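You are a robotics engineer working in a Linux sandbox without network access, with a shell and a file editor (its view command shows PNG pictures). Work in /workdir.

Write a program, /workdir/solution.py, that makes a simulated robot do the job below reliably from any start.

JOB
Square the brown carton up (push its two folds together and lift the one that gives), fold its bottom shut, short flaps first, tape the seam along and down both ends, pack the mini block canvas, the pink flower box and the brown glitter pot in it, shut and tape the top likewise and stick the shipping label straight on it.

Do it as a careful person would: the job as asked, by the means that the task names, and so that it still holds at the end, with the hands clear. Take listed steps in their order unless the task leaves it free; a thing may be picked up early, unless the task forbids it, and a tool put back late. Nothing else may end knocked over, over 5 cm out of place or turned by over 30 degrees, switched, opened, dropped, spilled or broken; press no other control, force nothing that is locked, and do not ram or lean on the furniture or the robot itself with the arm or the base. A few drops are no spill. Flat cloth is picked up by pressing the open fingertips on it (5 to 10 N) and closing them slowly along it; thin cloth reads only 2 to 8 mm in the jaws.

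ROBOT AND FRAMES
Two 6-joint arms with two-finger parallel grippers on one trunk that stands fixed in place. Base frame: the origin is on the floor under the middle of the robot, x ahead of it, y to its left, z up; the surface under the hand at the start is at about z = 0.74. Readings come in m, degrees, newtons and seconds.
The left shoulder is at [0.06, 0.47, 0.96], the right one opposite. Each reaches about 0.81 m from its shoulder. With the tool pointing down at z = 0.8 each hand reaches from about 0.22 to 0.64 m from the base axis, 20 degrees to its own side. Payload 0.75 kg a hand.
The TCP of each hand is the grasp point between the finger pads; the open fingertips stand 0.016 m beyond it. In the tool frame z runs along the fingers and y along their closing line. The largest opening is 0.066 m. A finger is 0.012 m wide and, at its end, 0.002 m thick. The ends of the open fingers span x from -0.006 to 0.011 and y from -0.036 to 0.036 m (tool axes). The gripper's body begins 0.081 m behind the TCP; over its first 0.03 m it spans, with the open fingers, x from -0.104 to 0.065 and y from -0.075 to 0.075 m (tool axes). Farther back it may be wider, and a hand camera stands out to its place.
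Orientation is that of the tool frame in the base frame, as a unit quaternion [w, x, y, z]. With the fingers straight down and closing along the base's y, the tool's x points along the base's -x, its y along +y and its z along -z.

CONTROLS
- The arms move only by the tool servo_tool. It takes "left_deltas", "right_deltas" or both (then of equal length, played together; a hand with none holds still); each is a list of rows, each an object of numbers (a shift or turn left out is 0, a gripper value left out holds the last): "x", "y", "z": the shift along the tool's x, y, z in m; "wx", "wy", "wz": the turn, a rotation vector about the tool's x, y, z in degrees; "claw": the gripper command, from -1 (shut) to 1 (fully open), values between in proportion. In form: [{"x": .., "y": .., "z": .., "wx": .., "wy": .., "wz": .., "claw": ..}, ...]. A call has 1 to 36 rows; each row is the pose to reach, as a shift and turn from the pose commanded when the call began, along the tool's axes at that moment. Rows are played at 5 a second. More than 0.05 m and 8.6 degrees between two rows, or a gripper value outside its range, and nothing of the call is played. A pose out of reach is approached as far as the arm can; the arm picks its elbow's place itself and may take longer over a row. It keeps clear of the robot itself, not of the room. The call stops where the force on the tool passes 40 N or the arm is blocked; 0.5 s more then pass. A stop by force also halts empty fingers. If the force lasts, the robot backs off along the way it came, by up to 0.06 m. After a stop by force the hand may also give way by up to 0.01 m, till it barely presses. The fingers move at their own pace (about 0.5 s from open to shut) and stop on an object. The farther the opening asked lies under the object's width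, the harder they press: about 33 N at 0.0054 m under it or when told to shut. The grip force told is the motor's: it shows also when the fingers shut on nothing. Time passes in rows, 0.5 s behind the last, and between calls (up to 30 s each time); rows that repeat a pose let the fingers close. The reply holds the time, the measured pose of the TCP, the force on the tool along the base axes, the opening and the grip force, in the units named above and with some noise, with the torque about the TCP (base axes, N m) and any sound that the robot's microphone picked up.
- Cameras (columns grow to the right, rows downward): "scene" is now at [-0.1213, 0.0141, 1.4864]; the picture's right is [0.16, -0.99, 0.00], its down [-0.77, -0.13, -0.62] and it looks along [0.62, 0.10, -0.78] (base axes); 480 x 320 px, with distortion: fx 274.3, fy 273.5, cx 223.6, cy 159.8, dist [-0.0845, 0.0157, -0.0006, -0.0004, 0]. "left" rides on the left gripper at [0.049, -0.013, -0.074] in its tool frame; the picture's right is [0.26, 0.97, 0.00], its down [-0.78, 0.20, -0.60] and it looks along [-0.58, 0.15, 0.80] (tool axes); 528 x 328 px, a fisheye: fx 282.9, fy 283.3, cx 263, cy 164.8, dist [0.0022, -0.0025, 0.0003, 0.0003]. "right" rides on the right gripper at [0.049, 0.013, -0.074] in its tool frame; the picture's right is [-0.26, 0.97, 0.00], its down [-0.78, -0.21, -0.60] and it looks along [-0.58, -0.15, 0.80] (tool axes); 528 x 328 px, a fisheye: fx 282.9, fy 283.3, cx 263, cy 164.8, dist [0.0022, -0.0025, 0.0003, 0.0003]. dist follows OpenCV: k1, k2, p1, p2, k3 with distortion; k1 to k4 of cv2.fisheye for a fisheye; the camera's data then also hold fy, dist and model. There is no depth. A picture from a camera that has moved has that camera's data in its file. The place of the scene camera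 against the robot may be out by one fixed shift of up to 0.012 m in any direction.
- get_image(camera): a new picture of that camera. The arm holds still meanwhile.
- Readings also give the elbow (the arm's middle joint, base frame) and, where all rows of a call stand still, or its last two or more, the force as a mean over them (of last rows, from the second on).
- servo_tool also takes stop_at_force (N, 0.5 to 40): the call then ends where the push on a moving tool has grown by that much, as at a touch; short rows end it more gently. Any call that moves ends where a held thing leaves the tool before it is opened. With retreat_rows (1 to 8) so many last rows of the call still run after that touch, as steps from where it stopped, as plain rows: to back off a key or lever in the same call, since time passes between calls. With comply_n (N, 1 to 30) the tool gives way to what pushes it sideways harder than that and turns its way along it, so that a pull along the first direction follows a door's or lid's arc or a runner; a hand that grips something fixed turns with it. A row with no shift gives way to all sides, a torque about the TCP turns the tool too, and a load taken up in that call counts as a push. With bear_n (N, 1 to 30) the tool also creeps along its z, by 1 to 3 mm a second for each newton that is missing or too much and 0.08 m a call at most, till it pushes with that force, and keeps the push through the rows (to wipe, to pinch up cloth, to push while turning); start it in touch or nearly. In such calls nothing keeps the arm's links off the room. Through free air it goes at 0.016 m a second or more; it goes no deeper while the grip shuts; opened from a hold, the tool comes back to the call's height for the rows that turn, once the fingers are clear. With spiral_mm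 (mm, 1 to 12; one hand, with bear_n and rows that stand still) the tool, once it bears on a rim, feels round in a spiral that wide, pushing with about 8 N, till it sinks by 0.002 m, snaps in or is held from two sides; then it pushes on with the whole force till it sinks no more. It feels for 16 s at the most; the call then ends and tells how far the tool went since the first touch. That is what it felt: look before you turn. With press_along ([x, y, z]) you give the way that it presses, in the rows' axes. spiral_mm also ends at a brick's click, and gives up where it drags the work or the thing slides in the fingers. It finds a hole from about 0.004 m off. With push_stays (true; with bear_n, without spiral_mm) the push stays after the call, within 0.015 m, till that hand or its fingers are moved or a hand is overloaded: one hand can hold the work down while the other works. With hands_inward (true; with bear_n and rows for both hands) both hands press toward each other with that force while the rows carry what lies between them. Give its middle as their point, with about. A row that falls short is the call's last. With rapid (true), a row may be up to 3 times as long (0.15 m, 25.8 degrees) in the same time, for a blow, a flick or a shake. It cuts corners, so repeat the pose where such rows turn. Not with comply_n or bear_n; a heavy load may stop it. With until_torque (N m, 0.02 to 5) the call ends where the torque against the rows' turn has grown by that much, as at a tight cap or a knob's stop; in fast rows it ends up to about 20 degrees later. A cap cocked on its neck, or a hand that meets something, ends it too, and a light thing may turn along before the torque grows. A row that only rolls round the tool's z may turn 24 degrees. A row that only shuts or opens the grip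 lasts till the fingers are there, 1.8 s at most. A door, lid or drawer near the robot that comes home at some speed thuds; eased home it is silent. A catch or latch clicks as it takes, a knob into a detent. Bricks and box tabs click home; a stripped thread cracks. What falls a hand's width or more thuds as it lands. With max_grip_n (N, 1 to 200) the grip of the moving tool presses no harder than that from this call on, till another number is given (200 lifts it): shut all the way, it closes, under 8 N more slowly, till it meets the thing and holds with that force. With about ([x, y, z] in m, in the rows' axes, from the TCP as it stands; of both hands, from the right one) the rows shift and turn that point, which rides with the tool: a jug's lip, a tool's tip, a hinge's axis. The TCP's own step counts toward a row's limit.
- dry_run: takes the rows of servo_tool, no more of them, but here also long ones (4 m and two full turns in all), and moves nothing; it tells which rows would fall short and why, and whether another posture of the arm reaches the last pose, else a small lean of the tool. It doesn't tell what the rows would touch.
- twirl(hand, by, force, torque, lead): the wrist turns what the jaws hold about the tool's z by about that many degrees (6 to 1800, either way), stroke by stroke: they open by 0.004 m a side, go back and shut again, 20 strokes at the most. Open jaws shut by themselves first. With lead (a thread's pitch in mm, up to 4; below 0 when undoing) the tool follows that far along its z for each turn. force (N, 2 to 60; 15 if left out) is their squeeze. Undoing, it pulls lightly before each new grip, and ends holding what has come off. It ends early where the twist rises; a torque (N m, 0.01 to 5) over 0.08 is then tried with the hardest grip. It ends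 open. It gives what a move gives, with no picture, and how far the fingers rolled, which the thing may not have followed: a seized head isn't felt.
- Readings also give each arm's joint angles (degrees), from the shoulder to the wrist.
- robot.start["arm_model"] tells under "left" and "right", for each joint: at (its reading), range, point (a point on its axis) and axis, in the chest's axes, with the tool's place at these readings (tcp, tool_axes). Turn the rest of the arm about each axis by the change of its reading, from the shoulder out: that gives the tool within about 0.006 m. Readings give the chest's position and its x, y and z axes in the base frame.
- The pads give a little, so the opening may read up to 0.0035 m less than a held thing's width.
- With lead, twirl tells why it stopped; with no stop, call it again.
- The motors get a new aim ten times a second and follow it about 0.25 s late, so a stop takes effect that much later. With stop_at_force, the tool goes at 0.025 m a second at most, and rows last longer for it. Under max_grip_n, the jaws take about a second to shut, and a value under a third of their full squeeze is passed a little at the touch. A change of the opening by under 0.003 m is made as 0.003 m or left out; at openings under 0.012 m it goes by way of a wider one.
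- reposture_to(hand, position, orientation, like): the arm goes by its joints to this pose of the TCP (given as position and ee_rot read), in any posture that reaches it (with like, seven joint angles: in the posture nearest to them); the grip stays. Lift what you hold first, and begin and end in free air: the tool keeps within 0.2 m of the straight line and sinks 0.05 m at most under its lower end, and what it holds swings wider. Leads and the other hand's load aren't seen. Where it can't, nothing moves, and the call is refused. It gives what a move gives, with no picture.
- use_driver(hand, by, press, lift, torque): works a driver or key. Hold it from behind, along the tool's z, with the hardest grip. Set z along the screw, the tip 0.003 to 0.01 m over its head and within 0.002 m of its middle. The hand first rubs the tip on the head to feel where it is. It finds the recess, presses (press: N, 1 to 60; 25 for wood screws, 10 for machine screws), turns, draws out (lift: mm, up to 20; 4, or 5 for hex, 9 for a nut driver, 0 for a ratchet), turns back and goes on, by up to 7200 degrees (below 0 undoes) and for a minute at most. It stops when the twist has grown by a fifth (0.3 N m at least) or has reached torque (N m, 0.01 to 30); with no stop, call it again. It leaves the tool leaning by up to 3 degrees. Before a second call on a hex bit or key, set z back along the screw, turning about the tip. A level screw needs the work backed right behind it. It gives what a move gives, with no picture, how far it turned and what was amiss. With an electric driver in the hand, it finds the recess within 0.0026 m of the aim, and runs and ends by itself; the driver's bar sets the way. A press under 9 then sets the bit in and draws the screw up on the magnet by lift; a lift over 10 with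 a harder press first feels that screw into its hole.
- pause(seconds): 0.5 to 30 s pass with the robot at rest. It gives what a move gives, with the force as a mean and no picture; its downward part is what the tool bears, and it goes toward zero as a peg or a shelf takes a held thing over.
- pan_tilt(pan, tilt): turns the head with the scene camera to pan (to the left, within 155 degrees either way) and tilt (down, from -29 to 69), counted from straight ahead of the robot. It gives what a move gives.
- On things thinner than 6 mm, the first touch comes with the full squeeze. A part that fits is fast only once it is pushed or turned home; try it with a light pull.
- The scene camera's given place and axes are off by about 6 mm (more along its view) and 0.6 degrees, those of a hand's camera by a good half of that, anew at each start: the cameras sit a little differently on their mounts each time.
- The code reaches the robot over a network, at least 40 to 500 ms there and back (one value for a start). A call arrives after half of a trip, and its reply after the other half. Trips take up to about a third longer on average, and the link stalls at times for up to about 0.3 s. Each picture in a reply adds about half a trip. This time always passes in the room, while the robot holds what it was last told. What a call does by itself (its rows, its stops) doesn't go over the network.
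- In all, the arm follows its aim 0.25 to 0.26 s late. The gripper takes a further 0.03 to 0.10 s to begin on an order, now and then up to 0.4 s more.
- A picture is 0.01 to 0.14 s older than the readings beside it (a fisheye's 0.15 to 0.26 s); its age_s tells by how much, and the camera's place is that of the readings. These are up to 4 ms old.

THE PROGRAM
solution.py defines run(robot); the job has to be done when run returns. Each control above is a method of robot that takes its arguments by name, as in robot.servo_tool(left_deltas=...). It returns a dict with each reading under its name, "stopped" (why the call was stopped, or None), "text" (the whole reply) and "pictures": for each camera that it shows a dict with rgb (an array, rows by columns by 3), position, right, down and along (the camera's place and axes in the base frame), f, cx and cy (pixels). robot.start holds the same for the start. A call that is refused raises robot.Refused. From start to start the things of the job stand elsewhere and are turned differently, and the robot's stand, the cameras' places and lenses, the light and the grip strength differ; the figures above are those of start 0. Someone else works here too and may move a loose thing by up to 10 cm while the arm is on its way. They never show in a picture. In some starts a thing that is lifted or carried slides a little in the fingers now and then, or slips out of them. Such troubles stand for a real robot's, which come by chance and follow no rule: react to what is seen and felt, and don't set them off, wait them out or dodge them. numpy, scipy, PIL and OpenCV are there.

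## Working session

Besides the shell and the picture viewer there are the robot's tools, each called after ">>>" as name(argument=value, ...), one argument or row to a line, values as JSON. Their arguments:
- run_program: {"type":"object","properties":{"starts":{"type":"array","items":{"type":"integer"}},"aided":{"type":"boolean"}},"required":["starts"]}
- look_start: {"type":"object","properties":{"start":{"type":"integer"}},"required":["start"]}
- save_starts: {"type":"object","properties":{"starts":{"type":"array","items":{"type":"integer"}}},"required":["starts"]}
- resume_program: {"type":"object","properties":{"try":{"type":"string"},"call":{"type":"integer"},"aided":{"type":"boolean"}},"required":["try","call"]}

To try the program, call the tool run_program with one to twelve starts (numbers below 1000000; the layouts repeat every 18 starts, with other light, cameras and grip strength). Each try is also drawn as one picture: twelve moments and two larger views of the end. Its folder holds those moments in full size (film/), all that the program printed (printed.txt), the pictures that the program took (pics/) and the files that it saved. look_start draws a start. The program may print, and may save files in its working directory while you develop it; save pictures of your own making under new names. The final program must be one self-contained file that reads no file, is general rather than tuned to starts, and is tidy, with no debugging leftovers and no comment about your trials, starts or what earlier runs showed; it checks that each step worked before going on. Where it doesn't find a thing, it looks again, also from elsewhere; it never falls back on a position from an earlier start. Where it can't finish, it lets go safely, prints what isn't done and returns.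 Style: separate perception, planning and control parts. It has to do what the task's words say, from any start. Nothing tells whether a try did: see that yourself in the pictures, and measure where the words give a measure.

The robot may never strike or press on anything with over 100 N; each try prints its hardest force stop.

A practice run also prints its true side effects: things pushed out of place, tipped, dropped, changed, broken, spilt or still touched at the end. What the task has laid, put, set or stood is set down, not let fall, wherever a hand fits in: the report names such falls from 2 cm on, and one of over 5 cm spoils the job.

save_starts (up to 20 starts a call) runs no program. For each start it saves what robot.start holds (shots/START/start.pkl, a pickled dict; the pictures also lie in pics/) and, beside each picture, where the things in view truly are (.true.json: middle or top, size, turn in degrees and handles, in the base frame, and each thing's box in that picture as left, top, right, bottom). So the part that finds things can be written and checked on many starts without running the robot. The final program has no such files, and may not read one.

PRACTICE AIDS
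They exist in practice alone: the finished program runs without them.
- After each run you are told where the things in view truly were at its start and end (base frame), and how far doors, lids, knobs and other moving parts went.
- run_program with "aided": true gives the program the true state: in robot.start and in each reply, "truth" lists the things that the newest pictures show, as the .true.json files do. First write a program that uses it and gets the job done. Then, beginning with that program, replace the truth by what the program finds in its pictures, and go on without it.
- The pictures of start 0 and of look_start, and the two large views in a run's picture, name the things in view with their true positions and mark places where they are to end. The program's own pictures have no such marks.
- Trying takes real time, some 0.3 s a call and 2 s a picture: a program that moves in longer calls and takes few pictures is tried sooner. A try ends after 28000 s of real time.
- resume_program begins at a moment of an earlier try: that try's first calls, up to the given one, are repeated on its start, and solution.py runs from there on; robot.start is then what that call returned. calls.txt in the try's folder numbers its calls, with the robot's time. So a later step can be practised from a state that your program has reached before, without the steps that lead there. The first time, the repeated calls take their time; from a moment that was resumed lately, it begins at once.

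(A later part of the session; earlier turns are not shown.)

```bash
cd /workdir && cat src/job.py
```

```text
# ======================================================================================
# The job
# ======================================================================================

# Where each hand's camera looks at the flat carton from, and how the hand is rolled, to show the errors of all joints.
CALIBRATION_EYES = {
    "right": [((0.27, -0.40, 1.03), 60), ((0.25, -0.32, 0.98), -60), ((0.24, -0.16, 0.99), 60), ((0.48, -0.21, 1.0), 30),
              ((0.45, -0.15, 1.04), -30), ((0.33, -0.25, 1.1), 0), ((0.42, -0.45, 0.98), 0), ((0.46, -0.45, 0.93), -60)],
    "left": [((0.32, 0.15, 0.99), -60), ((0.39, 0.09, 1.06), -60), ((0.23, 0.04, 1.0), -60), ((0.24, 0.01, 1.03), 60),
             ((0.34, 0.05, 1.0), 0), ((0.51, 0.10, 0.99), 30), ((0.42, 0.10, 0.95), -30), ((0.30, 0.10, 1.12), 90)]}
MIDDLE = vec(0.48, -0.15, TABLE)
TRIES = 5


class Worker:
    """Looks for things, and takes the hands along plans."""

    def __init__(self, robot):
        self.bot = Bot(robot)
        self.planner = Planner(self.bot.arms)
        self.table, self.head, self.things = {}, np.zeros(6), {}

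    @property
    def carton(self):
        return self.things[CARTON]

    def note(self, name, thing):
        self.things[name] = thing
        self.planner.things[name] = thing.blocks()
        return thing

    def shot(self, camera):
        view = self.bot.picture(camera)
        if camera in HANDS:
            return Shot(view.on_arm(self.bot.arms[camera]), self.table[camera])
        arms = [self.planner.body(hand, self.bot.posture(hand), self.bot.gap(hand)) for hand in HANDS]
        return Shot(view.moved(self.head), self.table[camera], arms)

    def spot(self, name, shot, span=0.12, turn=24):
        """The thing if the shot shows it, else None."""
        thing, score = locate(shot, self.things[name], span, turn)
        return self.note(name, thing) if score > 0.3 else None

    def find(self, name, span=0.12, turn=24):
        """Looks for a thing with the head, then with the hands out of the way, then with the hands' cameras."""
        if self.spot(name, self.shot("scene"), span, turn):
            return self.things[name]
        self.park()
        if self.spot(name, self.shot("scene"), max(span, 0.3), 90):
            return self.things[name]
        for hand, x in itertools.product(HANDS, (0.3, 0.45)):
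            pose = looking(hand, vec(x, 0.3 * SIDE[hand] - 0.1, 1.12), at_height(self.things[name].p, TABLE))
            if hand in self.table and self.planner.worth([leg(**{hand: pose})]) > 0:
                self.go(hand, [pose])
                found = self.spot(name, self.shot(hand), 0.25, 90)
                self.park(hand)
                if found:
                    return found
        raise Trouble(f"the {name} is nowhere to be seen")

    def sure(self, thing, rival):
        """How far the head's picture shows a thing rather than its rival."""
        return favours(self.shot("scene").masked(thing.colour), thing, rival)

    def recognise(self, *cartons):
        """Looks which of these the carton is like now."""
        shot = self.shot("scene")
        self.note(CARTON, max((locate(shot, carton, 0.12, 24) for carton in cartons), key=lambda found: found[1])[0])

    def back_off(self, hand, *offsets):
        """Shifts a hand as far as it reaches."""
        with contextlib.suppress(Trouble):
            self.bot.shift(hand, *offsets, step=0.015)

    def let_go(self):
        """Takes the empty hands off whatever they touch, and parks them."""
        hands = [hand for hand in HANDS if not len(self.planner.load[hand])]
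        for hand in hands:
            if self.planner.clearance(hand, [self.bot.posture(hand)], OPEN) < 0.015:
                back = -self.bot.aim(hand).R[:, 2] * 0.03
                self.back_off(hand, back + Z * 0.005, back + Z * 0.06)
        self.park(*hands)

    def go(self, hand, poses):
        """Takes the hand round all things to the first of the poses, in a posture that suits the others too."""
        bot, planner = self.bot, self.planner
        end, gap = planner.track(hand, poses, bot.posture(hand)).joints[0], poses[0].gap
        other = planner.body(OTHER[hand], bot.posture(OTHER[hand]), OPEN)
        for _ in range(5 if bot.arms[hand].margin(end) > -2 else 0):
            why = bot.travel(hand, planner.route(hand, bot.posture(hand), end, OPEN if gap is None else gap, other), gap)
            if not why and np.abs(bot.readings(hand) + bot.arms[hand].offset - end).max() < 8:
                return
            bot.resync(hand)
            if not bot.now["stopped"] and planner.clearance(hand, [bot.posture(hand), end], OPEN) > 0.06:
                with contextlib.suppress(Trouble):
                    bot.swing_to(hand, end)
        raise Trouble(f"the {hand} hand does not get to {np.round(poses[0].p, 2)}")

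    def park(self, *hands):
        for hand in hands or HANDS:
            if np.linalg.norm(self.bot.aim(hand).p - HOME[hand].p) > 0.01:
                self.go(hand, [HOME[hand]])

    def approach(self, plan):
        for hand, poses in joined(plan).items():
            self.go(hand, poses)

    def follow(self, plan, **options):
        """Takes the hands through the legs of a plan."""
        for ways, pace in plan:
            why = self.bot.move(**ways, **pace, **options)
            if why:
                raise Trouble(f"a hand was stopped ({why})")

    def choose(self, options, make, ignore=()):
        """The plan for the best of the options."""
        value, arguments = self.planner.best(options, make, ignore)
        if value < -0.5:
            raise Trouble("the hands have no room or no reach for it")
        return arguments

    def begin(self, name, make):
        """Brings the hands to the start of the plan make(thing), and returns the plan once the thing is still there."""
        thing = self.find(name)
        for _ in range(4):
            plan = make(thing)
            self.approach(plan)
            old, thing = thing, self.find(name)
            if moved(old, thing) < 0.012:
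                return make(thing)
        raise Trouble(f"the {name} keeps moving")


class Job(Worker):
    """The steps of the job; each ends with a check that it has worked."""

    def __init__(self, robot):
        super().__init__(robot)
        self.slip = self.gun_home = self.taken = None
        self.failures, self.gape, self.drift, self.has_label = 0, 0.0, 0.0, False

    def attempt(self, step, *arguments):
        """Does a step, and again after a failure, from hands that are empty and clear."""
        for self.failures in range(TRIES):
            try:
                return step(*arguments)
            except Trouble as trouble:
                last = trouble
                self.recover()
        raise last

    def recover(self):
        for action in (self.withdraw_gun, self.put_item_back, self.let_go, self.put_gun_back, self.park):
            with contextlib.suppress(Trouble):
                action()

    def look_round(self):
        """Finds the things on the table, and how the arms and the cameras are off."""
        self.bot.call("pan_tilt", pan=-10, tilt=48)
        self.planner.things["unseen"] = [Block.spanning((0.62, -1, 0), (1, 1, 1.0)), Block.spanning((0, -1, 0), (1, 1, 0.84))]
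        self.park()
        self.table["scene"] = table_colour([self.bot.picture("scene")])
        self.things = {CARTON: Flat(MIDDLE, 90), GUN: Gun.lying(MIDDLE - Y * 0.33, 0),
                       LABEL: Label(at_height(MIDDLE + Y * 0.3, Label.FED), 0), LEAFLET: Leaflet(MIDDLE + X * 0.18, 0)}
        self.things.update({name: Item(MIDDLE + Y * 0.25, 0, name) for name in ITEMS})
        self.spot(LEAFLET, self.shot("scene"), 0.22, 32)
        self.calibrate()
        shot = self.shot("scene")
        self.spot(LEAFLET, shot)
        for name in (GUN, LABEL) + ITEMS:
            if not self.spot(name, shot, 0.3, 90 if name in ITEMS else 60):
                self.find(name, 0.4, 90)
        del self.planner.things["unseen"]

    def calibrate(self):
        for _ in range(3):
            flat, views = self.find(CARTON, 0.26, 60), {hand: [] for hand in HANDS}
            for hand, eyes in CALIBRATION_EYES.items():
                for eye, roll in eyes:
                    pose = looking(hand, vec(*eye), flat.p, roll)
                    if self.planner.worth([leg(**{hand: pose})], ("unseen",)) > 0:
                        self.go(hand, [pose])
                        views[hand].append(self.bot.picture(hand))
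                self.park(hand)
                self.table[hand] = table_colour(views[hand])
            scene = Shot(self.bot.picture("scene"), self.table["scene"])
            if moved(flat, self.find(CARTON)) < 0.005:
                arms, head, fit = calibrate(flat, scene, {hand: [Shot(v, self.table[hand]) for v in views[hand]] for hand in HANDS})
                if fit > 0.55:
                    self.bot.arms.update(arms)
                    self.head = head
                    return
        raise Trouble("the cameras' pictures do not agree")

    def make_room(self):
        """Moves items that are in the way, and slides the flat carton to where both hands get at its folds."""
        for _ in range(4):
            flat = self.find(CARTON)
            goal, room = clearing(self.planner, flat, [self.find(name, turn=90) for name in ITEMS])
            blocking = [self.things[name] for name in ITEMS if leeway(self.things[name], *room) < 0.008]
            for item in sorted(blocking, key=lambda item: -item.p[1]):
                self.move_item("left", item.name, [(cost, p, yaw) for cost, p, yaw in OUT_OF_THE_WAY
                                                   if leeway(item._replace(p=p, yaw=yaw), *room) > 0.025])
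            if moved(flat, goal) > 0.008:
                self.drag_carton(goal)
            elif not blocking:
                return

    def drag_carton(self, goal):
        def make(carton, lean):
            return dragging(carton, goal, lean)

        lean, = self.choose([(lean / 100, lean) for lean in (0, 6, 12)], lambda lean: make(self.carton, lean), (CARTON, "table"))
        self.follow(self.begin(CARTON, lambda carton: make(carton, lean))[1:])
        self.note(CARTON, goal)
        self.park()
        self.find(CARTON)

    def take_item(self, hand, name, how_for):
        """Grips an item; how_for(item) tells how, and that is returned."""
        for _ in range(4):
            old = self.find(name, turn=90)
            how = how_for(old)
            self.approach(picking(hand, old, *how))
            item = self.spot(name, self.shot(hand), 0.035, 12)
            if item and moved(old, item) < 0.02:
                self.follow(picking(hand, item, *how)[1:])
                self.bot.grip(hand, 0.0, 7, 8)
                if self.holds(hand, item):
                    grasp = grasp_of(item, *how)._replace(gap=None)
                    self.taken = hand, item, grasp
                    self.planner.load[hand] = (corners(item.blocks()[0]) - grasp.p) @ grasp.R
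                    del self.planner.things[name]
                    return how
                self.release(hand)
            self.park(hand)
        raise Trouble(f"the {hand} hand gets no hold of the {name}")

    def holds(self, hand, item):
        return abs(self.bot.gap(hand) + 0.002 - item.size[1]) < 0.007

    def release(self, hand, rise=0.07):
        self.taken, self.planner.load[hand] = None, np.zeros((0, 3))
        self.bot.grip(hand, OPEN, 4)
        self.bot.shift(hand, Z * rise, step=0.018)

    def put_item_back(self):
        """If a hand was stopped with an item, sets that down where it was taken."""
        if self.taken:
            hand, item, grasp = self.taken
            if self.bot.gap(hand) > 0.02:
                self.go(hand, [shifted(grasp, Z * 0.048)])
                self.follow([leg(**{hand: grasp}, step=0.012, hold=2)])
            self.note(item.name, item)
            self.release(hand)

    def move_item(self, hand, name, places):
        goals = []

        def how_for(item):
            value, (goal, *how) = moving(self.planner, hand, item, places)
            if value < -0.5:
                raise Trouble(f"the {hand} hand has no room or no reach for the {name}")
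            goals.append(goal)
            return how

        how = self.take_item(hand, name, how_for)
        self.follow(carrying(hand, self.things[name], goals[-1], *how))
        self.note(name, goals[-1])
        self.release(hand)
        self.park(hand)

    def square(self):
        """Squares the carton up; if a try has left it partly open, it is first pressed flat again."""
        if self.gape:
            self.drag_carton(Flat(at_height(self.carton.p + Y * 0.03 * sin(self.carton.angle), TABLE), self.carton.yaw))
        self.make_room()
        options = [(abs(spot) * 3 + k / 10, spot, SQUARING_GOAL + by)
                   for spot in (0, 0.02, -0.02, 0.035, -0.035) for k, by in enumerate((ZERO, Y * 0.015, -Y * 0.012, -X * 0.015))]
        spot, goal = self.choose(options, lambda *how: squaring(self.carton, *how), ("table", CARTON))
        plan, flat = self.begin(CARTON, lambda flat: squaring(flat, spot, goal, gape=self.gape)), self.carton
        try:
            self.follow(plan[:1])
            lifts = [self.feel_table(hand, plan[1].ways[hand][0]) for hand in HANDS]
            self.open_up(flat, squaring(flat, spot, goal, lifts, self.gape)[2:])
            self.note(CARTON, Carton.opened(goal, 90, 88))
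        finally:
            self.let_go()
            self.recognise(flat, *(Carton.opened(goal, 90, angle) for angle in range(15, 101, 8)))
        if self.carton.angle < 68:
            raise Trouble("the carton does not stay square")

    def open_up(self, flat, plan):
        self.gape = 0.0025
        try:
            self.follow(plan[:3], despite=STRAINING)
            if self.sure(Carton.opened(flat.fold, flat.yaw, 30), tilted(flat, 12)) < 0:
                raise Trouble("the right fold does not give")
            self.follow(plan[3:], despite=STRAINING)
        except Trouble:
            self.back_off("left", Z * 0.005, heading(flat.yaw) * 0.04 + Z * 0.05)
            self.follow(unhooking(self.bot.aim("right"), flat.yaw))
            raise

    def feel_table(self, hand, pose):
        """How much higher than reckoned the table is for a hand that should just touch it in this pose."""
        self.follow([leg(**{hand: shifted(pose, Z * 0.01)}, step=0.012, hold=2)])
        force = self.bot.now[hand + "_ft_force"][2]
        for z in np.arange(0.006, -0.012, -0.002):
            self.follow([leg(**{hand: shifted(pose, Z * z)}, hold=1)])
            rise = self.bot.now[hand + "_ft_force"][2] - max(force, 3)
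            if rise > 7:
                return max(self.bot.where(hand).p[2] - pose.p[2], z + rise / 4500)
        raise Trouble(f"the {hand} hand does not feel the table")

    def shift_carton(self, up, site, least=-0.5):
        """Lifts the carton by its ends and sets it down at a site, with that side up; not if that is worth less than least."""
        carton = self.find(CARTON)
        value, (goal, *how) = best_hug(self.planner, carton, up, site)
        if value < least:
            return False
        plan = self.begin(CARTON, lambda carton: hugging(carton, goal, *how))
        try:
            self.follow(plan)
            self.note(CARTON, goal)
        finally:
            self.let_go()
            self.recognise(goal, carton._replace(angle=90))
        return True

    def turn_over(self):
        """Gives the carton a quarter turn; if the hands hardly reach for that, they first bring it to a better place."""
        up = NEXT_UP[self.carton.up]
        site = LYING if up == "front" else FOLDING
        if self.shift_carton(up, site, 0.2):
            return
        if up == "front":
            self.shift_carton("bottom", FOLDING)
        elif apart(self.carton.p, LYING_SPOT) > 0.04:
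            self.drag_carton(Carton.resting(LYING_SPOT, 92, self.carton.up, self.carton.angle, self.carton.flaps))
        if not self.shift_carton(up, site):
            raise Trouble("the hands have no room or no reach to turn the carton over")

    def turn_up(self, up):
        for _ in range(5):
            if self.carton.up != up:
                self.turn_over()
        if self.carton.up != up:
            raise Trouble("the carton does not turn over")

    def straighten(self, site):
        """Brings the carton to a site, unless the hands reach all of the site's plans where it is."""
        if suitability(self.planner, self.find(CARTON), site) < 0.2:
            self.shift_carton(self.carton.up, site)

    def stayed(self, carton):
        """Whether the carton is still where it was, as it is if its flaps gave way to the hands."""
        return moved(carton, self.find(CARTON)) < 0.03

    def short_flaps(self):
        return dict(zip(HANDS, self.carton.flaps[self.carton.upper, "short"]))

    def note_short_flap(self, side, angle):
        return self.note(CARTON, self.carton.folded("short", *{**self.short_flaps(), side: angle}.values()))

    def fold_short_flaps(self):
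        """Pushes each short flap in and creases it, unless that has been done."""
        self.straighten(FOLDING)
        for side in HANDS:
            if self.short_flaps()[side] < 50:
                self.follow(self.begin(CARTON, lambda carton: folding_short(carton, side)), despite=SPRINGING)
                if not self.stayed(self.note_short_flap(side, 45)):
                    self.note_short_flap(side, 0)
                    raise Trouble(f"the {side} short flap does not give")
                self.note_short_flap(side, 55)
        self.park("left")
        for side in reversed(HANDS):
            if self.short_flaps()[side] < 90:
                self.follow(self.begin(CARTON, lambda carton: creasing(carton, SIDE[side]))[1:], despite=SPRINGING)
                self.note_short_flap(side, 96)
        self.park()
        carton, shot = self.find(CARTON), self.shot("scene")
        angles = [short_flap_angle(shot, carton, SIDE[side]) for side in HANDS]
        if min(angles) < 85 and self.failures < 2:
            self.note(CARTON, carton.folded("short", *angles))
            raise Trouble("a short flap does not stay folded")

    def fold_long_flaps(self):
        self.straighten(TAPING)
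        self.follow(self.begin(CARTON, folding_long)[1:], despite=SPRINGING)
        carton = self.note(CARTON, self.carton.folded("long", 48, 48))
        self.park()
        if not self.stayed(carton):
            raise Trouble("the long flaps do not give")
        if self.sure(self.carton, self.carton.folded("long", 0, 0)) < 0:
            self.note(CARTON, self.carton.folded("long", 0, 0))
            raise Trouble("the long flaps are not folded in")

    def hold_shut(self):
        self.follow(self.begin(CARTON, pressing_shut))
        if self.bot.where("left").p[2] - self.bot.aim("left").p[2] > 0.01:
            raise Trouble("the long flaps do not go down")
        self.note(CARTON, self.carton.folded("long", 90, 90))

    def carry_gun(self, slip):
        """Takes note of how the gun has slipped in the right hand, or with None that it has left it."""
        self.slip = slip
        if slip is None:
            self.bot.bear("right")
            self.planner.load["right"] = np.zeros((0, 3))
        else:
            held = Gun.held(*slip)
            self.bot.bear("right", Gun.WEIGHT, held.at(Gun.CENTRE), held.at(Gun.ROLLER))
            self.planner.load["right"] = np.vstack([block.points(0.03) for block in held.blocks()])
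            self.planner.things.pop(GUN, None)

    def look_at_gun(self, drift=ZERO):
        """Looks how the gun lies in the hand, which is off by drift, and tells whether it can be worked with."""
        self.carry_gun(gun_slip(self.shot("scene"), shifted(self.bot.where("right"), drift), self.slip))
        return self.slip[1] < 8

    def take_gun(self):
        for _ in range(5):
            old = self.find(GUN, turn=60)
            self.approach(taking_gun(old))
            gun = self.spot(GUN, self.shot("right"), 0.035, 12)
            if gun and moved(old, gun) < 0.02:
                self.gun_home = self.gun_home or gun
                self.follow(taking_gun(gun)[1:])
                self.bot.shift("right", Z * np.clip((self.bot.now["right_ft_force"][2] - 8) / 2500, 0, 0.003))
                self.bot.grip("right", 0.0, 4)
                self.carry_gun(np.zeros(3))
                if not self.bot.shift("right", Z * 0.035, step=0.012, hold=1) and self.look_at_gun() and self.slip[0] < 0.008:
                    return
                self.lay_gun(gun)
            self.park("right")
        raise Trouble("the right hand gets no hold of the tape gun")

    def lay_gun(self, place):
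        if self.bot.gap("right") > 0.01:
            self.approach(laying_down(place, *self.slip))
            self.look_at_gun()
            plan = laying_down(place, *self.slip)
            self.follow(plan[:2])
            self.carry_gun(None)
            self.follow(plan[2:], despite=SPRINGING)
            self.note(GUN, place)
        self.carry_gun(None)
        self.note(GUN, self.things[GUN])
        self.bot.grip("right", 0.053, 3)
        self.back_off("right", Z * 0.1)

    def withdraw_gun(self):
        """If the hand was stopped with the gun at the carton, takes the gun off it."""
        if self.slip is not None:
            aim, carton = self.bot.aim("right"), self.carton
            roller = Gun.held(*self.slip).placed(aim.p, aim.R).at(Gun.ROLLER)
            if carton.blocks()[0].distance(roller[None])[0] < 0.04:
                below = max(0.0, carton.p[2] + LID - roller[2])
                out = carton.along * np.copysign(0.03 if below else 0.0, carton.along @ (roller - carton.p))
                self.back_off("right", out, out + Z * (below + 0.05))

    def put_gun_back(self):
        """Lays the gun where it lay; while the carton has yet to be turned over, no nearer to it than leaves room for that."""
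        if self.slip is None:
            return
        aside = np.clip(self.gun_home.p[1] + 0.5, 0, 0.08) if self.carton.up == "bottom" else 0.0
        place = self.gun_home.nudged((0, -aside, 0))
        for _ in range(3):
            if self.slip is not None:
                self.lay_gun(place)
            self.park("right")
            gun = self.find(GUN, turn=60)
            if apart(gun.p, place.p) < 0.03 and abs(wrap(gun.yaw - place.yaw)) < 18:
                return
            self.take_gun()
        raise Trouble("the tape gun is not back in its place")

    def roll(self, places, step=0.006):
        """Takes the gun's roller through places; returns what was heard meanwhile."""
        self.bot.listen()
        aimed = self.carton._replace(p=self.carton.at(0, -self.drift, 0))
        self.follow([leg(right=[rolling(aimed, Gun.held(*self.slip), *place) for place in places], step=step, turn=4, hold=2)])
        return self.bot.listen()

    def roll_down(self, firmness):
        """Rolls down the left end, step by step, and tells whether the tape was heard to come off the roll all the way."""
        heard = [self.roll([(s, z, tilt, along * firmness, *rest)]) for s, z, tilt, along, *rest in TAPE_WAY["descend"]]
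        return "".join(heard).count("rip") >= 3

    def lay_tape(self):
        """Rolls tape up the right end, along the seam and down the left end, while the left hand holds the carton."""
        self.find(CARTON, 0.04, 8)
        self.approach(taping(self.carton, Gun.held(*self.slip)))
        self.roll(TAPE_WAY["come"], 0.015)
        if not self.look_at_gun():
            raise Trouble("the tape gun has slipped in the hand")
        self.drift = roller_drift(self.shot("scene"), self.bot.where("right"), self.slip) + (0, 0, 0.008, -0.008, 0)[self.failures]
        self.roll(TAPE_WAY["come"][-1:])
        heard = "".join(self.roll([place]) for place in TAPE_WAY["touch"] + TAPE_WAY["climb"])
        if (self.bot.where("right").p - self.bot.aim("right").p) @ self.carton.along > 0.025:
            raise Trouble("the carton gives way to the tape gun")
        if "rip" not in heard + self.roll(TAPE_WAY["mount"]):
            raise Trouble("the tape does not stick")
        self.bot.shift("left", Z * 0.03, step=0.01)
        self.follow([leg(left=holding_corner(self.carton, 0.03))])
        self.roll(TAPE_WAY["cross"])
        self.look_at_gun(np.cross(self.carton.along, Z) * (self.drift - 0.003))
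        self.follow([leg(left=[holding_corner(self.carton, 0), holding_corner(self.carton, 0, 16)], step=0.008, hold=2)])
        self.roll(TAPE_WAY["round"])
        if not self.roll_down(1.0):
            self.roll([(ROLLED + 0.006, -0.04, 26), TAPE_WAY["round"][-1]])
            self.roll_down(1.35)
        cut = any("snap" in self.roll([place]) for place in TAPE_WAY["cut"])
        if "snap" not in self.roll(TAPE_WAY["leave"], 0.015) and not cut:
            raise Trouble("the tape is not cut")
        self.back_off("left", Z * 0.025 + self.carton.along * 0.02)
        self.park("left")

    def is_taped(self):
        """Whether the flaps stay shut, and tape shows all along the seam and on both ends."""
        carton, across = self.find(CARTON), np.cross(self.carton.along, Z)
        shot = self.shot("scene")
        found = [taped(shot, np.array([carton.at(s, 0, LID) for s in np.linspace(-0.1, 0.1, 11)]), across)]
        for hand in HANDS:
            options = [(abs(far - 0.14) + abs(high - 0.06), far, high) for far in (0.14, 0.11, 0.17) for high in (0.06, 0.1, 0.14)]
            self.approach(at_tails(carton, hand, *self.choose(options, lambda *how: at_tails(carton, hand, *how))))
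            tail = np.array([carton.at(SIDE[hand] * END, 0, LID - z) for z in np.arange(0.012, 0.08, 0.006)])
            found.append(taped(self.shot(hand), tail, across))
            self.park(hand)
        return found[0].min() > 0.2 and min(found[1][:5].min(), found[2][:5].min()) > 0.13

    def tape(self):
        self.straighten(TAPING)
        self.hold_shut()
        self.take_gun()
        self.lay_tape()
        self.put_gun_back()
        if not self.is_taped():
            raise Trouble("the tape is not all on")

    def is_packed(self, name):
        """Whether the right hand's camera sees an item in the carton."""
        carton = self.find(CARTON)
        self.go("right", [stowing(carton, self.things[name])[0].ways["right"][0]._replace(gap=OPEN)])
        shown = area_inside(self.shot("right"), carton, self.things[name].colour)
        self.park("right")
        return shown > 0.0008

    def pack(self, name):
        """The left hand passes an item on by way of the table, and the right one sets it into the carton."""
        def how_for(item):
            turn = 15 - item.yaw if item.round else 180 * round((15 - item.yaw) / 180)
            return self.choose([(0, turn, STOWING_LEAN)], lambda *how: picking("right", item, *how), ITEMS)

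        if self.failures and self.is_packed(name):
            self.planner.things.pop(name, None)
            return
        for other in ITEMS:
            if other != name and other in self.planner.things and nearness(self.find(other, turn=90).blocks(), RELAY_ROOM) < 0:
                self.move_item("left", other, OUT_OF_THE_WAY)
        self.move_item("left", name, relays(self.planner, self.things[name]))
        self.take_item("right", name, how_for)
        start = self.bot.aim("right")
        self.follow([leg(right=shifted(start, Z * 0.04), step=0.012),
                     leg(right=start._replace(p=at_height(start.p, self.carton.p[2] + LEGS + 0.06)))])
        plan = stowing(self.find(CARTON), self.things[name])
        self.follow(plan)
        self.release("right", (plan[0].ways["right"][0].p - self.bot.aim("right").p)[2])
        if not self.is_packed(name):
            raise Trouble(f"the {name} is not seen in the carton")

    def take_label(self):
        self.straighten(LABELLING)
        plan = self.begin(LABEL, taking_label)
        self.follow(plan[1:3])
        self.bot.grip("left", 0.0, 4)
        self.follow(plan[3:], despite=SPRINGING)
        if locate(self.shot("scene"), self.things[LABEL], 0.02, 8)[1] > 0.3:
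            raise Trouble("the label is still on its feeder")
        self.has_label = True

    def stick_label(self):
        if self.has_label:
            plan = self.begin(CARTON, lambda carton: labelling(label_on(carton)))
            self.has_label = False
            self.follow(plan, despite=SPRINGING)
        self.park()
        carton = self.find(CARTON)
        self.note(LABEL, label_on(carton))
        label = self.spot(LABEL, self.shot("scene"), 0.04, 20)
        if not label or abs(wrap(label.yaw - carton.yaw)) > 6:
            raise Trouble("the label is not seen straight on the carton")

    def steps(self):
        """Each step: what it is called, its method and its arguments."""
        def shutting(end):
            return [(f"fold the short {end} flaps", self.fold_short_flaps), (f"fold the long {end} flaps", self.fold_long_flaps),
                    (f"tape the {end}", self.tape)]

        return [("find the things", self.look_round), ("square the carton up", self.square),
                ("stand it bottom up", self.turn_up, "bottom"), *shutting("bottom"), ("turn it over", self.turn_up, "top"),
                *((f"pack the {name}", self.pack, name) for name in ITEMS), *shutting("top"),
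                ("take the label", self.take_label), ("stick the label on", self.stick_label)]


def run(robot):
    job = Job(robot)
    steps = job.steps()
    for k, (_, *step) in enumerate(steps):
        try:
            job.attempt(*step)
        except Trouble as trouble:
            print(f"Stopped, because {trouble}. Not done: " + ", ".join(words for words, *_ in steps[k:]) + ".")
            return
    print("The job is done.")
```

```bash
cd /workdir && cat src/ways.py
```

```text
# ======================================================================================
# Planning: the ways of the hands for each step
# ======================================================================================

OPEN_TIP, SHUT_TIP = (0.002, 0, 0.016), (0.002, 0, 0.014)


def dragging(thing, goal, lean):
    """The right hand presses on top of the flat or lying carton and slides it along the table; flat, if goal is."""
    high, top = (np.vstack(place.solids())[:, 2].max() for place in (thing, goal))

    def pose(place, z, force=0.0):
        push = force * (0.3 * unit(at_height(goal.p - thing.p, 0)) - Z)
        return tip_at(at_height(place.p, z), tool(place.yaw - 80, lean), OPEN_TIP, OPEN, push)

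    return [leg(right=pose(thing, high + 0.06)), leg(right=[pose(thing, top + 0.005), pose(thing, top - 0.004, 5)], step=0.012),
            leg(right=pose(goal, top - 0.004, 5), step=0.01, hold=1),
            leg(right=[pose(goal, top + 0.01), pose(goal, top + 0.1)], step=0.02)]


FOLD_GAPS, SQUEEZE = {"left": 0.005, "right": 0.014}, 19.0


def at_fold(hand, fold, yaw, inward, z, lean, wider=0.0):
    """The hand's front fingertip that far from the left fold and at that height; its rear one is lower."""
    side, gap = SIDE[hand], FOLD_GAPS[hand] + wider
    R = rot(Z, yaw - 90) @ rot(X, -side * lean) @ tool(0)
    return tip_at(at_height(fold - heading(yaw) * inward, TABLE + z), R, (0.002, -side * (gap / 2 + 0.002), 0.014), gap)


def squaring(flat, spot, goal, lifts=(0.0, 0.0), gape=0.0):
    """The hands squeeze the folds of the flat carton, at spot along them, and raise the right one, which may gape.

    Meanwhile they bring the middle of the left fold to goal and turn the carton to face the robot.
    The right hand goes on far beyond square, so that the tube stays square. On the way back it rolls over,
    which levers its fingertip out of the card's edge.
    """
    first, last = flat.fold + heading(flat.yaw + 90) * spot, goal - X * spot

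    def hands(angle, force=0.0, off=0.0, rise=0.0, lean=30):
        t, span = ramp(angle, 30, 80), vec(LENGTH + WIDTH * cos(angle), WIDTH * sin(angle))
        fold, yaw = first + (last - first) * t, flat.yaw + (90 - flat.yaw) * t
        push = unit(span) * force * np.interp(angle, (8, 15, 30, 50), (1, 0.65, 0.35, 0.2))
        low = np.interp(angle, (12, 20, 30), (0.0035, 0.010, 0.019))
        high = max(0.0078 + gape, BOARD + span[1] - 0.005 * ramp(angle, 30, 80))
        left = at_fold("left", fold, yaw, 0.001 - off, low + rise + lifts[0], np.interp(angle, (50, 90), (30, 52)))
        right = at_fold("right", fold, yaw, span[0] - 0.001 + off, high + rise + lifts[1], lean, 2 * gape)
        along = heading(yaw) * push[0] * ramp(angle, 110, 80)
        return left._replace(push=-along), right._replace(push=along - Z * push[1])

    def raising(angles, step):
        return leg(*map(list, zip(*(hands(angle, SQUEEZE) for angle in angles))), step=step, hold=2)

    return [leg(*hands(0, 0, 0.013, 0.055)), leg(*hands(0, 0, 0.01, 0.001), step=0.012, hold=2), leg(*hands(0), step=0.003),
            raising((0, 0, 4, 8, 12), 0.006), raising((20, 25, 30), 0.012), raising(range(35, 96, 5), 0.012),
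            leg(left=[hands(95, 0, 0.04, 0.02)[0], at_fold("left", last, 90, -0.13, 0.2, 40)]),
            leg(right=[hands(angle, SQUEEZE)[1] for angle in range(100, 137, 4)], step=0.012, hold=3),
            leg(right=[hands(angle, lean=np.interp(angle, (92, 120), (-25, 30)))[1] for angle in range(132, 91, -4)], step=0.012),
            leg(right=[hands(92, 0, 0.006, 0.012, -25)[1], hands(92, 0, 0.015, 0.06, -25)[1]], step=0.01)]


def unhooking(pose, yaw):
    """From where squaring has ended early, the right hand lowers the fold, levers its fingertip out and lifts off."""
    tip, R = pose.p + pose.R @ SHUT_TIP, at_fold("right", ZERO, yaw, 0, 0, -25).R
    if tip[2] < TABLE + 0.11:
        tip = at_height(tip, TABLE + 0.035)
    return [leg(right=[tip_at(tip + Z * z - heading(yaw) * off, R, SHUT_TIP) for off, z in ((0, 0), (0.006, 0.012), (0.015, 0.06))],
                step=0.01)]


NEXT_UP = {"back": "bottom", "bottom": "front", "front": "top"}
# How far beyond and above its middle the carton is held when it is set down with that side up.
GRIPS = {"bottom": (0.035, 0), "front": (0, 0.033), "top": (0.03, 0.04)}


def hugging(carton, goal, left_pitch=6, right_pitch=13):
    """The hands take the carton by its end walls, lift it, and set it down as goal, which may be a quarter turn on.

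    At the end their fingers lie side by side, pitched down.
    """
    roll, grip = (0, (0, 0.038)) if goal.up == carton.up else (90, GRIPS[goal.up])
    pitches, turn = {"left": left_pitch, "right": right_pitch}, wrap(goal.yaw - carton.yaw)
    outline = np.vstack(carton.solids()) - carton.p

    def pose(hand, t, lift, off, force=0.0):
        R = rot(Z, turn * t) @ rot(carton.along, roll * t)
        along = R @ carton.along
        centre = at_height(carton.p + (goal.p - carton.p) * t, TABLE + lift - (outline @ R[2]).min())
        back = rot(along, -roll * (1 - t))
        out, down, pitch = along * SIDE[hand], back @ -Z, pitches[hand]
        z, x = down * sin(pitch) - out * cos(pitch), down * cos(pitch) + out * sin(pitch)
        p = centre + back @ (np.cross(along, Z) * grip[0] + Z * grip[1]) + out * (END + off)
        return tip_at(p, np.column_stack([x, np.cross(z, x), z]), OPEN_TIP, OPEN, -out * force)

    held = (-0.004, 7)
    return [both(lambda hand: pose(hand, 0, 0.03, 0.04)), both(lambda hand: pose(hand, 0, 0, 0.02), hold=1),
            both(lambda hand: [pose(hand, 0, 0, 0), pose(hand, 0, 0, *held)], step=0.006, hold=2),
            both(lambda hand: pose(hand, 0, 0.02, *held), step=0.01),
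            both(lambda hand: [pose(hand, t, 0.02, *held) for t in np.linspace(0, 1, 10)], step=0.02, turn=5, hold=1),
            both(lambda hand: pose(hand, 1, 0, *held), step=0.006, hold=2),
            both(lambda hand: [pose(hand, 1, 0, 0), pose(hand, 1, 0, 0.02)], step=0.008),
            both(lambda hand: pose(hand, 1, 0.02, 0.035))]


def righting(carton):
    return hugging(carton, Carton.resting(carton.p - X * 0.03, 97, "top", 90, carton.flaps))


def at_tails(carton, hand, far, high):
    """The hand's camera looks at the end wall on its side."""
    side = SIDE[hand]
    return [leg(**{hand: looking(hand, carton.at(side * (END + far), 0, LID + high), carton.at(side * END, 0, LID - 0.02))})]


def on_flap(out, hinge, angle, radius, off):
    """A point outside a flap that is folded in by angle, and the flap's outward normal."""
    normal = out * cos(angle) + Z * sin(angle)
    return hinge + (Z * cos(angle) - out * sin(angle)) * radius + normal * off, normal


def pushing_flap(out, hinge, angle, radius, lean, off=0.002, force=0.0):
    """Open fingers side by side on a flap. They do not slide on it as long as they are about square to it."""
    p, normal = on_flap(out, hinge, angle, radius, off)
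    tip = np.interp(angle + lean - 90, (-25, 25), (-0.003, 0.0065)), 0, 0.016
    return tip_at(p, tool(bearing(-out), lean), tip, OPEN, -normal * force)


def flap_force(angle):
    return np.interp(angle, (0, 15, 60, 90), (0, 4.7, 4.7, 6))


def counter_force(angle):
    """What the other hand has to bear of the push on a flap."""
    return flap_force(angle) * max(0.0, cos(angle) - 0.2 * sin(angle))


def folding_short(carton, hand):
    """A hand pushes in the short flap on its side; the other hand holds against it, near the hinge of the other one.

    The carton would shear or tip if the fingers slid, so both hands begin square to the card.
    """
    out, angles = carton.along * SIDE[hand], range(0, 96, 5)
    standing = carton.flaps[carton.upper, "short"][HANDS.index(OTHER[hand])] < 15

    def pushing(angle, off=0.002, force=0.0):
        lean = np.interp(angle, (8, 45), (81, 45))
        radius = np.interp(angle, (58, 82), (0.064, 0.042))
        return pushing_flap(out, carton.at(SIDE[hand] * (END - BOARD / 2), 0, SHORT_HINGE), angle, radius, lean, off, force)

    def holding(off, force=0.0):
        hinge = carton.at(-SIDE[hand] * END, 0, SHORT_HINGE)
        return pushing_flap(-out, hinge, 0, 0.028 if standing else -0.012, 81, off, force)

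    def hands(pushes, holds, **pace):
        return leg(**{hand: pushes, OTHER[hand]: holds}, **pace)

    return [hands(pushing(0, 0.03), holding(0.03)), hands(pushing(0), holding(0), step=0.01, hold=1),
            hands([pushing(a, force=flap_force(a)) for a in angles], [holding(0, counter_force(a)) for a in angles], step=0.01, hold=2),
            leg(**{hand: [pushing(a) for a in range(95, 39, -11)]}, step=0.015),
            hands(shifted(pushing(40), (out + Z) * 0.06), holding(0.035))]


def pinching(carton, side, gap, z):
    s = END - BOARD / 2 + np.interp(gap, (0.04, OPEN), (0.004, 0.013)) - gap / 2
    return tip_at(carton.at(side * s, 0.01, SHORT_HINGE + z), tool(carton.yaw - 90, 8), (0.002, 0, 0.015), gap)


def creasing(carton, side):
    """The right hand pinches a short flap against its wall, after which it stays below the long flaps."""
    def pose(gap, z):
        return pinching(carton, side, gap, z)

    return [leg(right=pose(OPEN, 0.12)), leg(right=pose(OPEN, 0.03)), leg(right=pose(OPEN, -0.03), step=0.01, hold=1),
            leg(right=[pose(gap, -0.03) for gap in np.linspace(0.06, 0.02, 7)]), leg(right=pose(0.011, -0.03), hold=12),
            leg(right=[pose(gap, -0.025) for gap in np.linspace(0.016, OPEN, 6)] + [pose(OPEN, 0.03), pose(OPEN, 0.12)], step=0.02)]


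def folding_long(carton):
    """The right hand pushes the near long flap in and holds it down; then the left hand pushes in the far one.

    Before that the left hand holds against the right one, low on the far flap.
    """
    away, angles = np.cross(carton.along, Z), range(0, 91, 5)

    def near(angle, off=0.002, force=0.0):
        return pushing_flap(-away, carton.at(0.04, BOARD / 2 - FLANK, LONG_HINGE), angle, 0.064, np.clip(86 - angle, 10, 76), off, force)

    def far(angle, radius=0.062, off=0.003, force=0.0):
        p, normal = on_flap(away, carton.at(0.055, FLANK - BOARD / 2, LONG_HINGE), angle, radius, off)
        return tip_at(p, tool(max(carton.yaw + 150, 262), np.interp(angle, (0, 90), (72, 60))), SHUT_TIP, 0.0, -normal * force)

    return [leg(shifted(far(0, off=0.035), carton.along * 0.08 + Z * 0.02), shifted(near(0, 0.02), Z * 0.05)),
            leg(far(0, 0.038, 0.025), near(0, 0.015)), leg(far(0, 0.038), near(0), step=0.008, hold=1),
            leg([far(0, 0.038, force=counter_force(a)) for a in angles], [near(a, force=flap_force(a)) for a in angles], step=0.008),
            leg([far(0, 0.038, 0.012), far(0, off=0.012)], [near(90, force=7)] * 2, step=0.012),
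            leg(left=[far(a, force=flap_force(a)) for a in angles[:-1]], step=0.008, hold=2),
            leg([far(a) for a in range(80, 29, -10)], [near(a) for a in range(80, 29, -10)], step=0.012),
            leg(shifted(far(30), away * 0.02 + carton.along * 0.05 + Z * 0.08),
                shifted(near(30), -away * 0.02 - carton.along * 0.05 + Z * 0.08))]


def folding(carton):
    return folding_short(carton, "left") + folding_short(carton, "right")


def holding_shut(carton, z, force=0.0):
    """The left hand's open fingers astride the seam."""
    return tip_at(carton.at(0.07, 0, LID + z), tool(min(carton.yaw + 180, 277), 52), (0.0065, 0, 0.016), OPEN, -Z * force)


def holding_corner(carton, z, force=0.0):
    """The left hand's shut fingers on the far left corner, where the gun can pass them."""
    return tip_at(carton.at(0.065, 0.062, LID + z), tool(carton.yaw + 145, 60), (0.0065, 0, 0.014), 0.0, -Z * force)


def pressing_shut(carton):
    return [leg(left=holding_shut(carton, 0.1)), leg(left=holding_shut(carton, 0.055)),
            leg(left=[holding_shut(carton, 0.02, 5), holding_shut(carton, 0, 13)], step=0.008, hold=2)]


def grasp_of(item, turn, lean, tilt=0.0):
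    """The fingers astride an item, leaning along it."""
    yaw = item.yaw + turn
    return Pose(item.p + Z * max(0.0265, item.size[2] - 0.004), rot(heading(yaw), tilt) @ tool(yaw, lean), OPEN)


def before(grasp, back=0.1):
    """Where the hand's camera has a clear view of what the hand is about to take."""
    return shifted(grasp, grasp.R @ vec(0.025, 0, -back))


def picking(hand, item, *how):
    grasp = grasp_of(item, *how)
    return [leg(**{hand: before(grasp)}), leg(**{hand: shifted(grasp, Z * 0.035)}, hold=1), leg(**{hand: grasp}, step=0.01, hold=1)]


def carrying(hand, item, goal, *how):
    """From the grasp of an item to where it stands as goal."""
    start, end = (grasp_of(place, *how)._replace(gap=None) for place in (item, goal))
    return [leg(**{hand: shifted(start, Z * 0.048)}, step=0.015), leg(**{hand: shifted(end, Z * 0.048)}),
            leg(**{hand: [shifted(end, Z * 0.012), end]}, step=0.012, hold=2)]


STOWING_LEAN = 12
# Each item's tilt across the carton, which sets it beside the middle with the hand in the middle; and the height of its bed.
BEDS = {"mini block canvas": (24, 0.012), "pink flower box": (-14, 0.012), "brown glitter pot": (-5, 0.046)}


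def stowing(carton, item):
    """The right hand lowers an item between the standing flaps."""
    tilt, bed = BEDS[item.name]
    R = rot(carton.along, tilt) @ tool(carton.yaw, STOWING_LEAN)
    rise = (grasp_of(item, 0, 0).p - item.p)[2] * cos(tilt) + item.size[1] / 2 * sin(abs(tilt))
    p = carton.at(-0.004, 0.0875 * R[:, 2] @ np.cross(carton.along, Z), bed + rise - LID)
    above = Pose(at_height(p, carton.p[2] + LEGS + 0.06), R)
    return [leg(right=above, hold=2), leg(right=Pose(p + Z * 0.07, R), step=0.015),
            leg(right=Pose(p + Z * 0.015, R), step=0.01), leg(right=Pose(p, R), step=0.005, hold=2)]


def holding_gun(held, gun):
    """The pose of the hand that has the gun so in its fingers, for the gun to be in that place."""
    R = gun.R @ held.R.T
    return Pose(gun.p - R @ held.p, R)


def taking_gun(gun):
    grasp = holding_gun(Gun.held(), gun)._replace(gap=0.053)
    return [leg(right=before(grasp, 0.12)._replace(gap=OPEN)), leg(right=shifted(grasp, Z * 0.045), hold=1),
            leg(right=grasp, step=0.012, hold=2)]


def rolling(carton, held, s, z, tilt, along=0.0, up=0.0, n=0.0):
    """The gun's roller at s along the seam, n across it and z above the lid, its handle raised by tilt, pushing along and up."""
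    R = np.column_stack([-carton.along, np.cross(carton.along, np.cross(Z, carton.along)), np.cross(Z, carton.along)]) @ rot(Z, -tilt)
    pose = holding_gun(held, Gun(carton.at(s, n, LID + z) - R @ Gun.ROLLER, R))
    return pose._replace(push=carton.along * along + Z * up)


ROLLED = END + 0.012  # where the roller is when it touches an end wall
TAPE_WAY = {  # arguments for rolling; on the left wall the gun gives, so that its roller is lower and nearer than aimed
    "come": [(-0.16, 0.03, 74), (-0.15, -0.053, 76)],
    "touch": [(-ROLLED, -0.053, 76), (-ROLLED, -0.053, 76, 6)],
    "climb": [(-ROLLED, z, 76, 6, 1.5) for z in (-0.042, -0.03, -0.018)],
    "mount": [(-ROLLED, -0.005, 74, 5, 3), (-ROLLED, 0.022, 72, 0, 3), (-0.108, 0.022, 68, 1), (-0.106, 0.012, 68, 1, -7),
              (-0.05, 0.012, 68, 2, -7)],
    "cross": [(0.02, 0.012, 60, 2, -7), (0.085, 0.012, 50, 2, -6)],
    "round": [(0.108, 0.012, 45, 2, -5), (0.112, 0.013, 45, 2, -1), (0.138, 0.01, 40, 1), (0.136, -0.014, 30)],
    "descend": [(ROLLED, -0.014, 26, 0, 0, 0.003)] + [(ROLLED, z, 26, -6, 0, 0.006) for z in (-0.012, -0.027, -0.04, -0.051)],
    "cut": [(ROLLED, z, tilt, -7, 0, 0.008) for z, tilt in ((-0.046, 38), (-0.044, 44), (-0.04, 49), (-0.034, 53))],
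    "leave": [(0.15, -0.04, 45), (0.17, 0.04, 70), (0.05, 0.1, 70), (-0.12, 0.06, 65)]}


def taping(carton, held):
    return [leg(right=[rolling(carton, held, *place) for place in way]) for way in TAPE_WAY.values()]


def sealing(carton):
    """What the hands have to reach while the seam is taped."""
    return [leg(left=[holding_shut(carton, 0), holding_corner(carton, 0)])] + taping(carton, Gun.held(0.005))


def laying_down(gun, slide, droop, turn):
    """The gun is set down; if its nose has sunk, that touches first and the table raises it."""
    pose = holding_gun(Gun.held(slide, 0, turn), gun)
    rise = 0.2 * sin(max(0.0, droop))
    return [leg(right=shifted(pose, Z * (rise + 0.05))), leg(right=shifted(pose, Z * (rise + 0.015)), step=0.015),
            leg(right=pose, step=0.006, hold=2)]


LABEL_BITE = 0.018


def taking_label(label):
    """The left hand's fingers go above and below the free end of the label, and then draw it off its feeder."""
    def pose(inward, z=0.0, gap=None):
        return tip_at(label.at((inward - Label.HALF[0], 0, z)), tool(label.yaw, 74, 90), SHUT_TIP, gap)

    return [leg(left=pose(-0.05, 0.05, 0.025)), leg(left=pose(-0.02), hold=1), leg(left=pose(LABEL_BITE), step=0.008, hold=2),
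            leg(left=[pose(0, 0.005), pose(-0.03, 0.01), pose(-0.09, 0.02), pose(-0.1, 0.1)], step=0.008)]


def label_on(carton):
    """The label in its place, lengthwise on the near long flap."""
    return Label(carton.at(0, -0.03, LID), carton.yaw)


def labelling(label):
    """The left hand lays the label down, far end first; the right hand holds it while the left one lets go, and presses it on."""
    def laying(s, z, lean, gap=None):
        return tip_at(label.at((s, 0, z)), tool(label.yaw + 180, lean, 90), SHUT_TIP, gap)

    def holding(s, z, force=0.0):
        return tip_at(label.at((s, 0, z + 0.004)), tool(label.yaw - 30, 26, -30), OPEN_TIP, 0.04, -Z * force)

    def dabbing(s, z, force=0.0):
        return tip_at(label.at((s, 0, z)), tool(label.yaw, 5), OPEN_TIP, 0.04, -Z * force)

    return [leg(laying(0.05, 0.11, 70), holding(-0.1, 0.1)),
            leg(left=[laying(0.033, 0.07, 70), laying(0.033, 0.055, 70), laying(0.038, 0.04, 70), laying(0.042, 0.025, 68),
                      laying(0.044, 0.012, 65)], step=0.008, hold=1),
            leg(right=holding(-0.045, 0.05)), leg(right=[holding(-0.04, 0.004), holding(-0.04, -0.001, 9)], step=0.008, hold=2),
            leg(left=[laying(0.044, 0.012, 65, 0.012)] * 3 + [laying(0.075, 0.012, 65), laying(0.12, 0.06, 65)], step=0.008),
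            leg(laying(0.2, 0.12, 65), holding(-0.04, 0.03)),
            *(leg(right=[dabbing(s, 0.014), dabbing(s, 0.004), *[dabbing(s, -0.001, 6)] * 3, dabbing(s, 0.014)], step=0.008)
              for s in np.linspace(-0.048, 0.048, 6)),
            leg(right=dabbing(0.048, 0.1))]


# ======================================================================================
# Planning: where the work is done
# ======================================================================================

CARTON, GUN, LABEL, LEAFLET = "brown carton", "tape gun", "shipping label", "leaflet"
ITEMS = tuple(Item.SIZES)
SQUARING_GOAL, LYING_SPOT = vec(0.40, -0.06, TABLE), vec(0.41, -0.18, TABLE)
# Places for the carton (x, y and yaw), and the plans that the hands have to reach there.
Site = namedtuple("Site", "places plans")
FOLDING = Site(list(itertools.product((0.385, 0.4), (-0.185, -0.17), (98, 95, 101))), [folding])
TAPING = Site(list(itertools.product((0.382,), (-0.197, -0.183, -0.21), (113, 110, 116))), [folding_long, sealing])
LYING = Site(list(itertools.product((0.42, 0.405), (-0.185, -0.17, -0.155), (94, 90, 98))), [righting])
LABELLING = Site(TAPING.places + FOLDING.places, [lambda carton: labelling(label_on(carton))])
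OUT_OF_THE_WAY = [(apart((x, y), (0.36, 0.14)), vec(x, y, TABLE), yaw) for x in (0.34, 0.38, 0.42, 0.46)
                  for y in np.arange(0.12, 0.34, 0.04) for yaw in (-20, -60)]
RELAY_ROOM = [Block.spanning((0.28, -0.04, TABLE), (0.40, 0.07, 1.0))]
WORK_ROOM = [Block.spanning((0.25, -0.32, TABLE), (0.55, -0.015, 1.0)),
             Block.spanning((-0.14, -0.10, 0), (0.17, 0.10, 0.2)).placed(vec(0.39, -0.18, TABLE), rot(Z, 112))]


def nearness(blocks, others):
    points = np.vstack([block.points(0.02) for block in blocks])
    return min(other.distance(points).min() for other in others)


def moved(old, new):
    """By how much a thing's place has changed, with a degree counted as a millimetre."""
    return max(apart(old.p, new.p), abs(wrap(new.yaw - old.yaw)) / 1000)


def leeway(item, swept, hand):
    """How far an item stays off the blocks that the carton sweeps and the points that a hand passes."""
    return min(item.blocks()[0].distance(hand).min(), nearness(item.blocks(), swept + WORK_ROOM))


def clearing(planner, flat, items):
    """Where to slide the flat carton before it is squared up; and the room needed for both, as arguments for leeway."""
    def cost_of(goal):
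        return 0.2 * (goal is not flat) + moved(flat, goal) + max(0.0, abs(goal.yaw - 90) - 10) / 15

    fixed = planner.blocks(ignore=("table", CARTON) + ITEMS)
    best, top = None, -np.inf
    goals = [Flat(vec(x, y, TABLE), yaw) for x in (0.39, 0.41, 0.43) for y in np.arange(-0.23, -0.1, 0.02) for yaw in (86, 95)]
    for goal in sorted([flat] + goals, key=cost_of):
        cost, by = cost_of(goal), vec(*(goal.p - flat.p)[:2], goal.yaw - flat.yaw)
        if 1 - cost <= top + 0.05:
            break
        swept = [flat.nudged(by * t).blocks()[0] for t in (0.25, 0.5, 0.75, 1)] if by.any() else []
        if swept and any(nearness(swept, [block]) < min(0.012, nearness(flat.blocks(), [block]) - 0.001) for block in fixed):
            continue
        for spot in (0, 0.03, -0.03):
            plan = squaring(goal, spot, SQUARING_GOAL)
            value = planner.worth(plan, ("table", CARTON) + ITEMS, top + cost) - cost - abs(spot)
            if value > top:
                line = planner.track("left", joined(plan)["left"]).joints[::2]
                room = swept, np.vstack([planner.body("left", q, FOLD_GAPS["left"])[0] for q in line])
                value -= 0.3 * sum(leeway(item, *room) < 0.008 for item in items)
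                if value > top:
                    best, top = (goal, room), value
    return best


def suitability(planner, carton, site):
    return min(planner.worth(make(carton), (CARTON,)) for make in site.plans)


def best_hug(planner, carton, up, site):
    """How best to set the carton down at a site, with that side up: the worth, and the arguments for hugging."""
    goals = [Carton.resting(vec(x, y, 0), yaw, up, 90, carton.flaps) for x, y, yaw in site.places]
    costs = [k / 50 - min(0.6, suitability(planner, goal, site)) for k, goal in enumerate(goals)]
    options = [(cost - min(costs) + (left + right - 16) / 25, goal, left, right)
               for cost, goal in zip(costs, goals) for left in (6, 14)[:1 + (up == carton.up)] for right in (10, 13, 16)]
    return planner.best(options, lambda *how: hugging(carton, *how), (CARTON,))


def grasp_options(item, turns=(0, 180)):
    turns = np.arange(0, 360, 30) if item.round else turns
    return [(lean / 150 + abs(tilt) / 25, turn, lean, tilt) for turn in turns for lean in (10, 22, 35) for tilt in (0, 8, -8)]


def moving(planner, hand, item, places):
    """How best to move an item to one of the places (cost, point, yaw): its worth, the item there and the grasp."""
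    def plan(goal, *how):
        return picking(hand, item, *how) + carrying(hand, item, goal, *how)

    others = planner.blocks(ignore=("table", "platform", item.name))
    grasps = [(cost + 1 - planner.worth(picking(hand, item, *how), (item.name,)), *how) for cost, *how in grasp_options(item)]
    options = []
    for cost, turn, lean, tilt in sorted(grasps)[:4]:
        for extra, p, yaw in places:
            goal = item._replace(p=p, yaw=yaw - turn)
            room = nearness(goal.blocks(), others)
            if room > 0.01:
                options.append((cost + extra + max(0.0, 0.03 - room) * 20, goal, turn, lean, tilt))
    if not options:
        raise Trouble(f"there is no room to put the {item.name}")
    return planner.best(options, plan, (item.name,))


def relays(planner, item):
    """Places where the left hand can leave an item for the right one: their cost, point and yaw."""
    places = [(vec(x, y, TABLE), yaw) for x in (0.335, 0.31, 0.36) for y in (0.015, 0.03, 0.0) for yaw in (15, 0)]
    worth = [planner.worth(picking("right", item._replace(p=p, yaw=yaw), 0, STOWING_LEAN), ITEMS) for p, yaw in places]
    return [(1 - value + k / 100, p, yaw) for k, (value, (p, yaw)) in enumerate(zip(worth, places)) if value > 0]
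```

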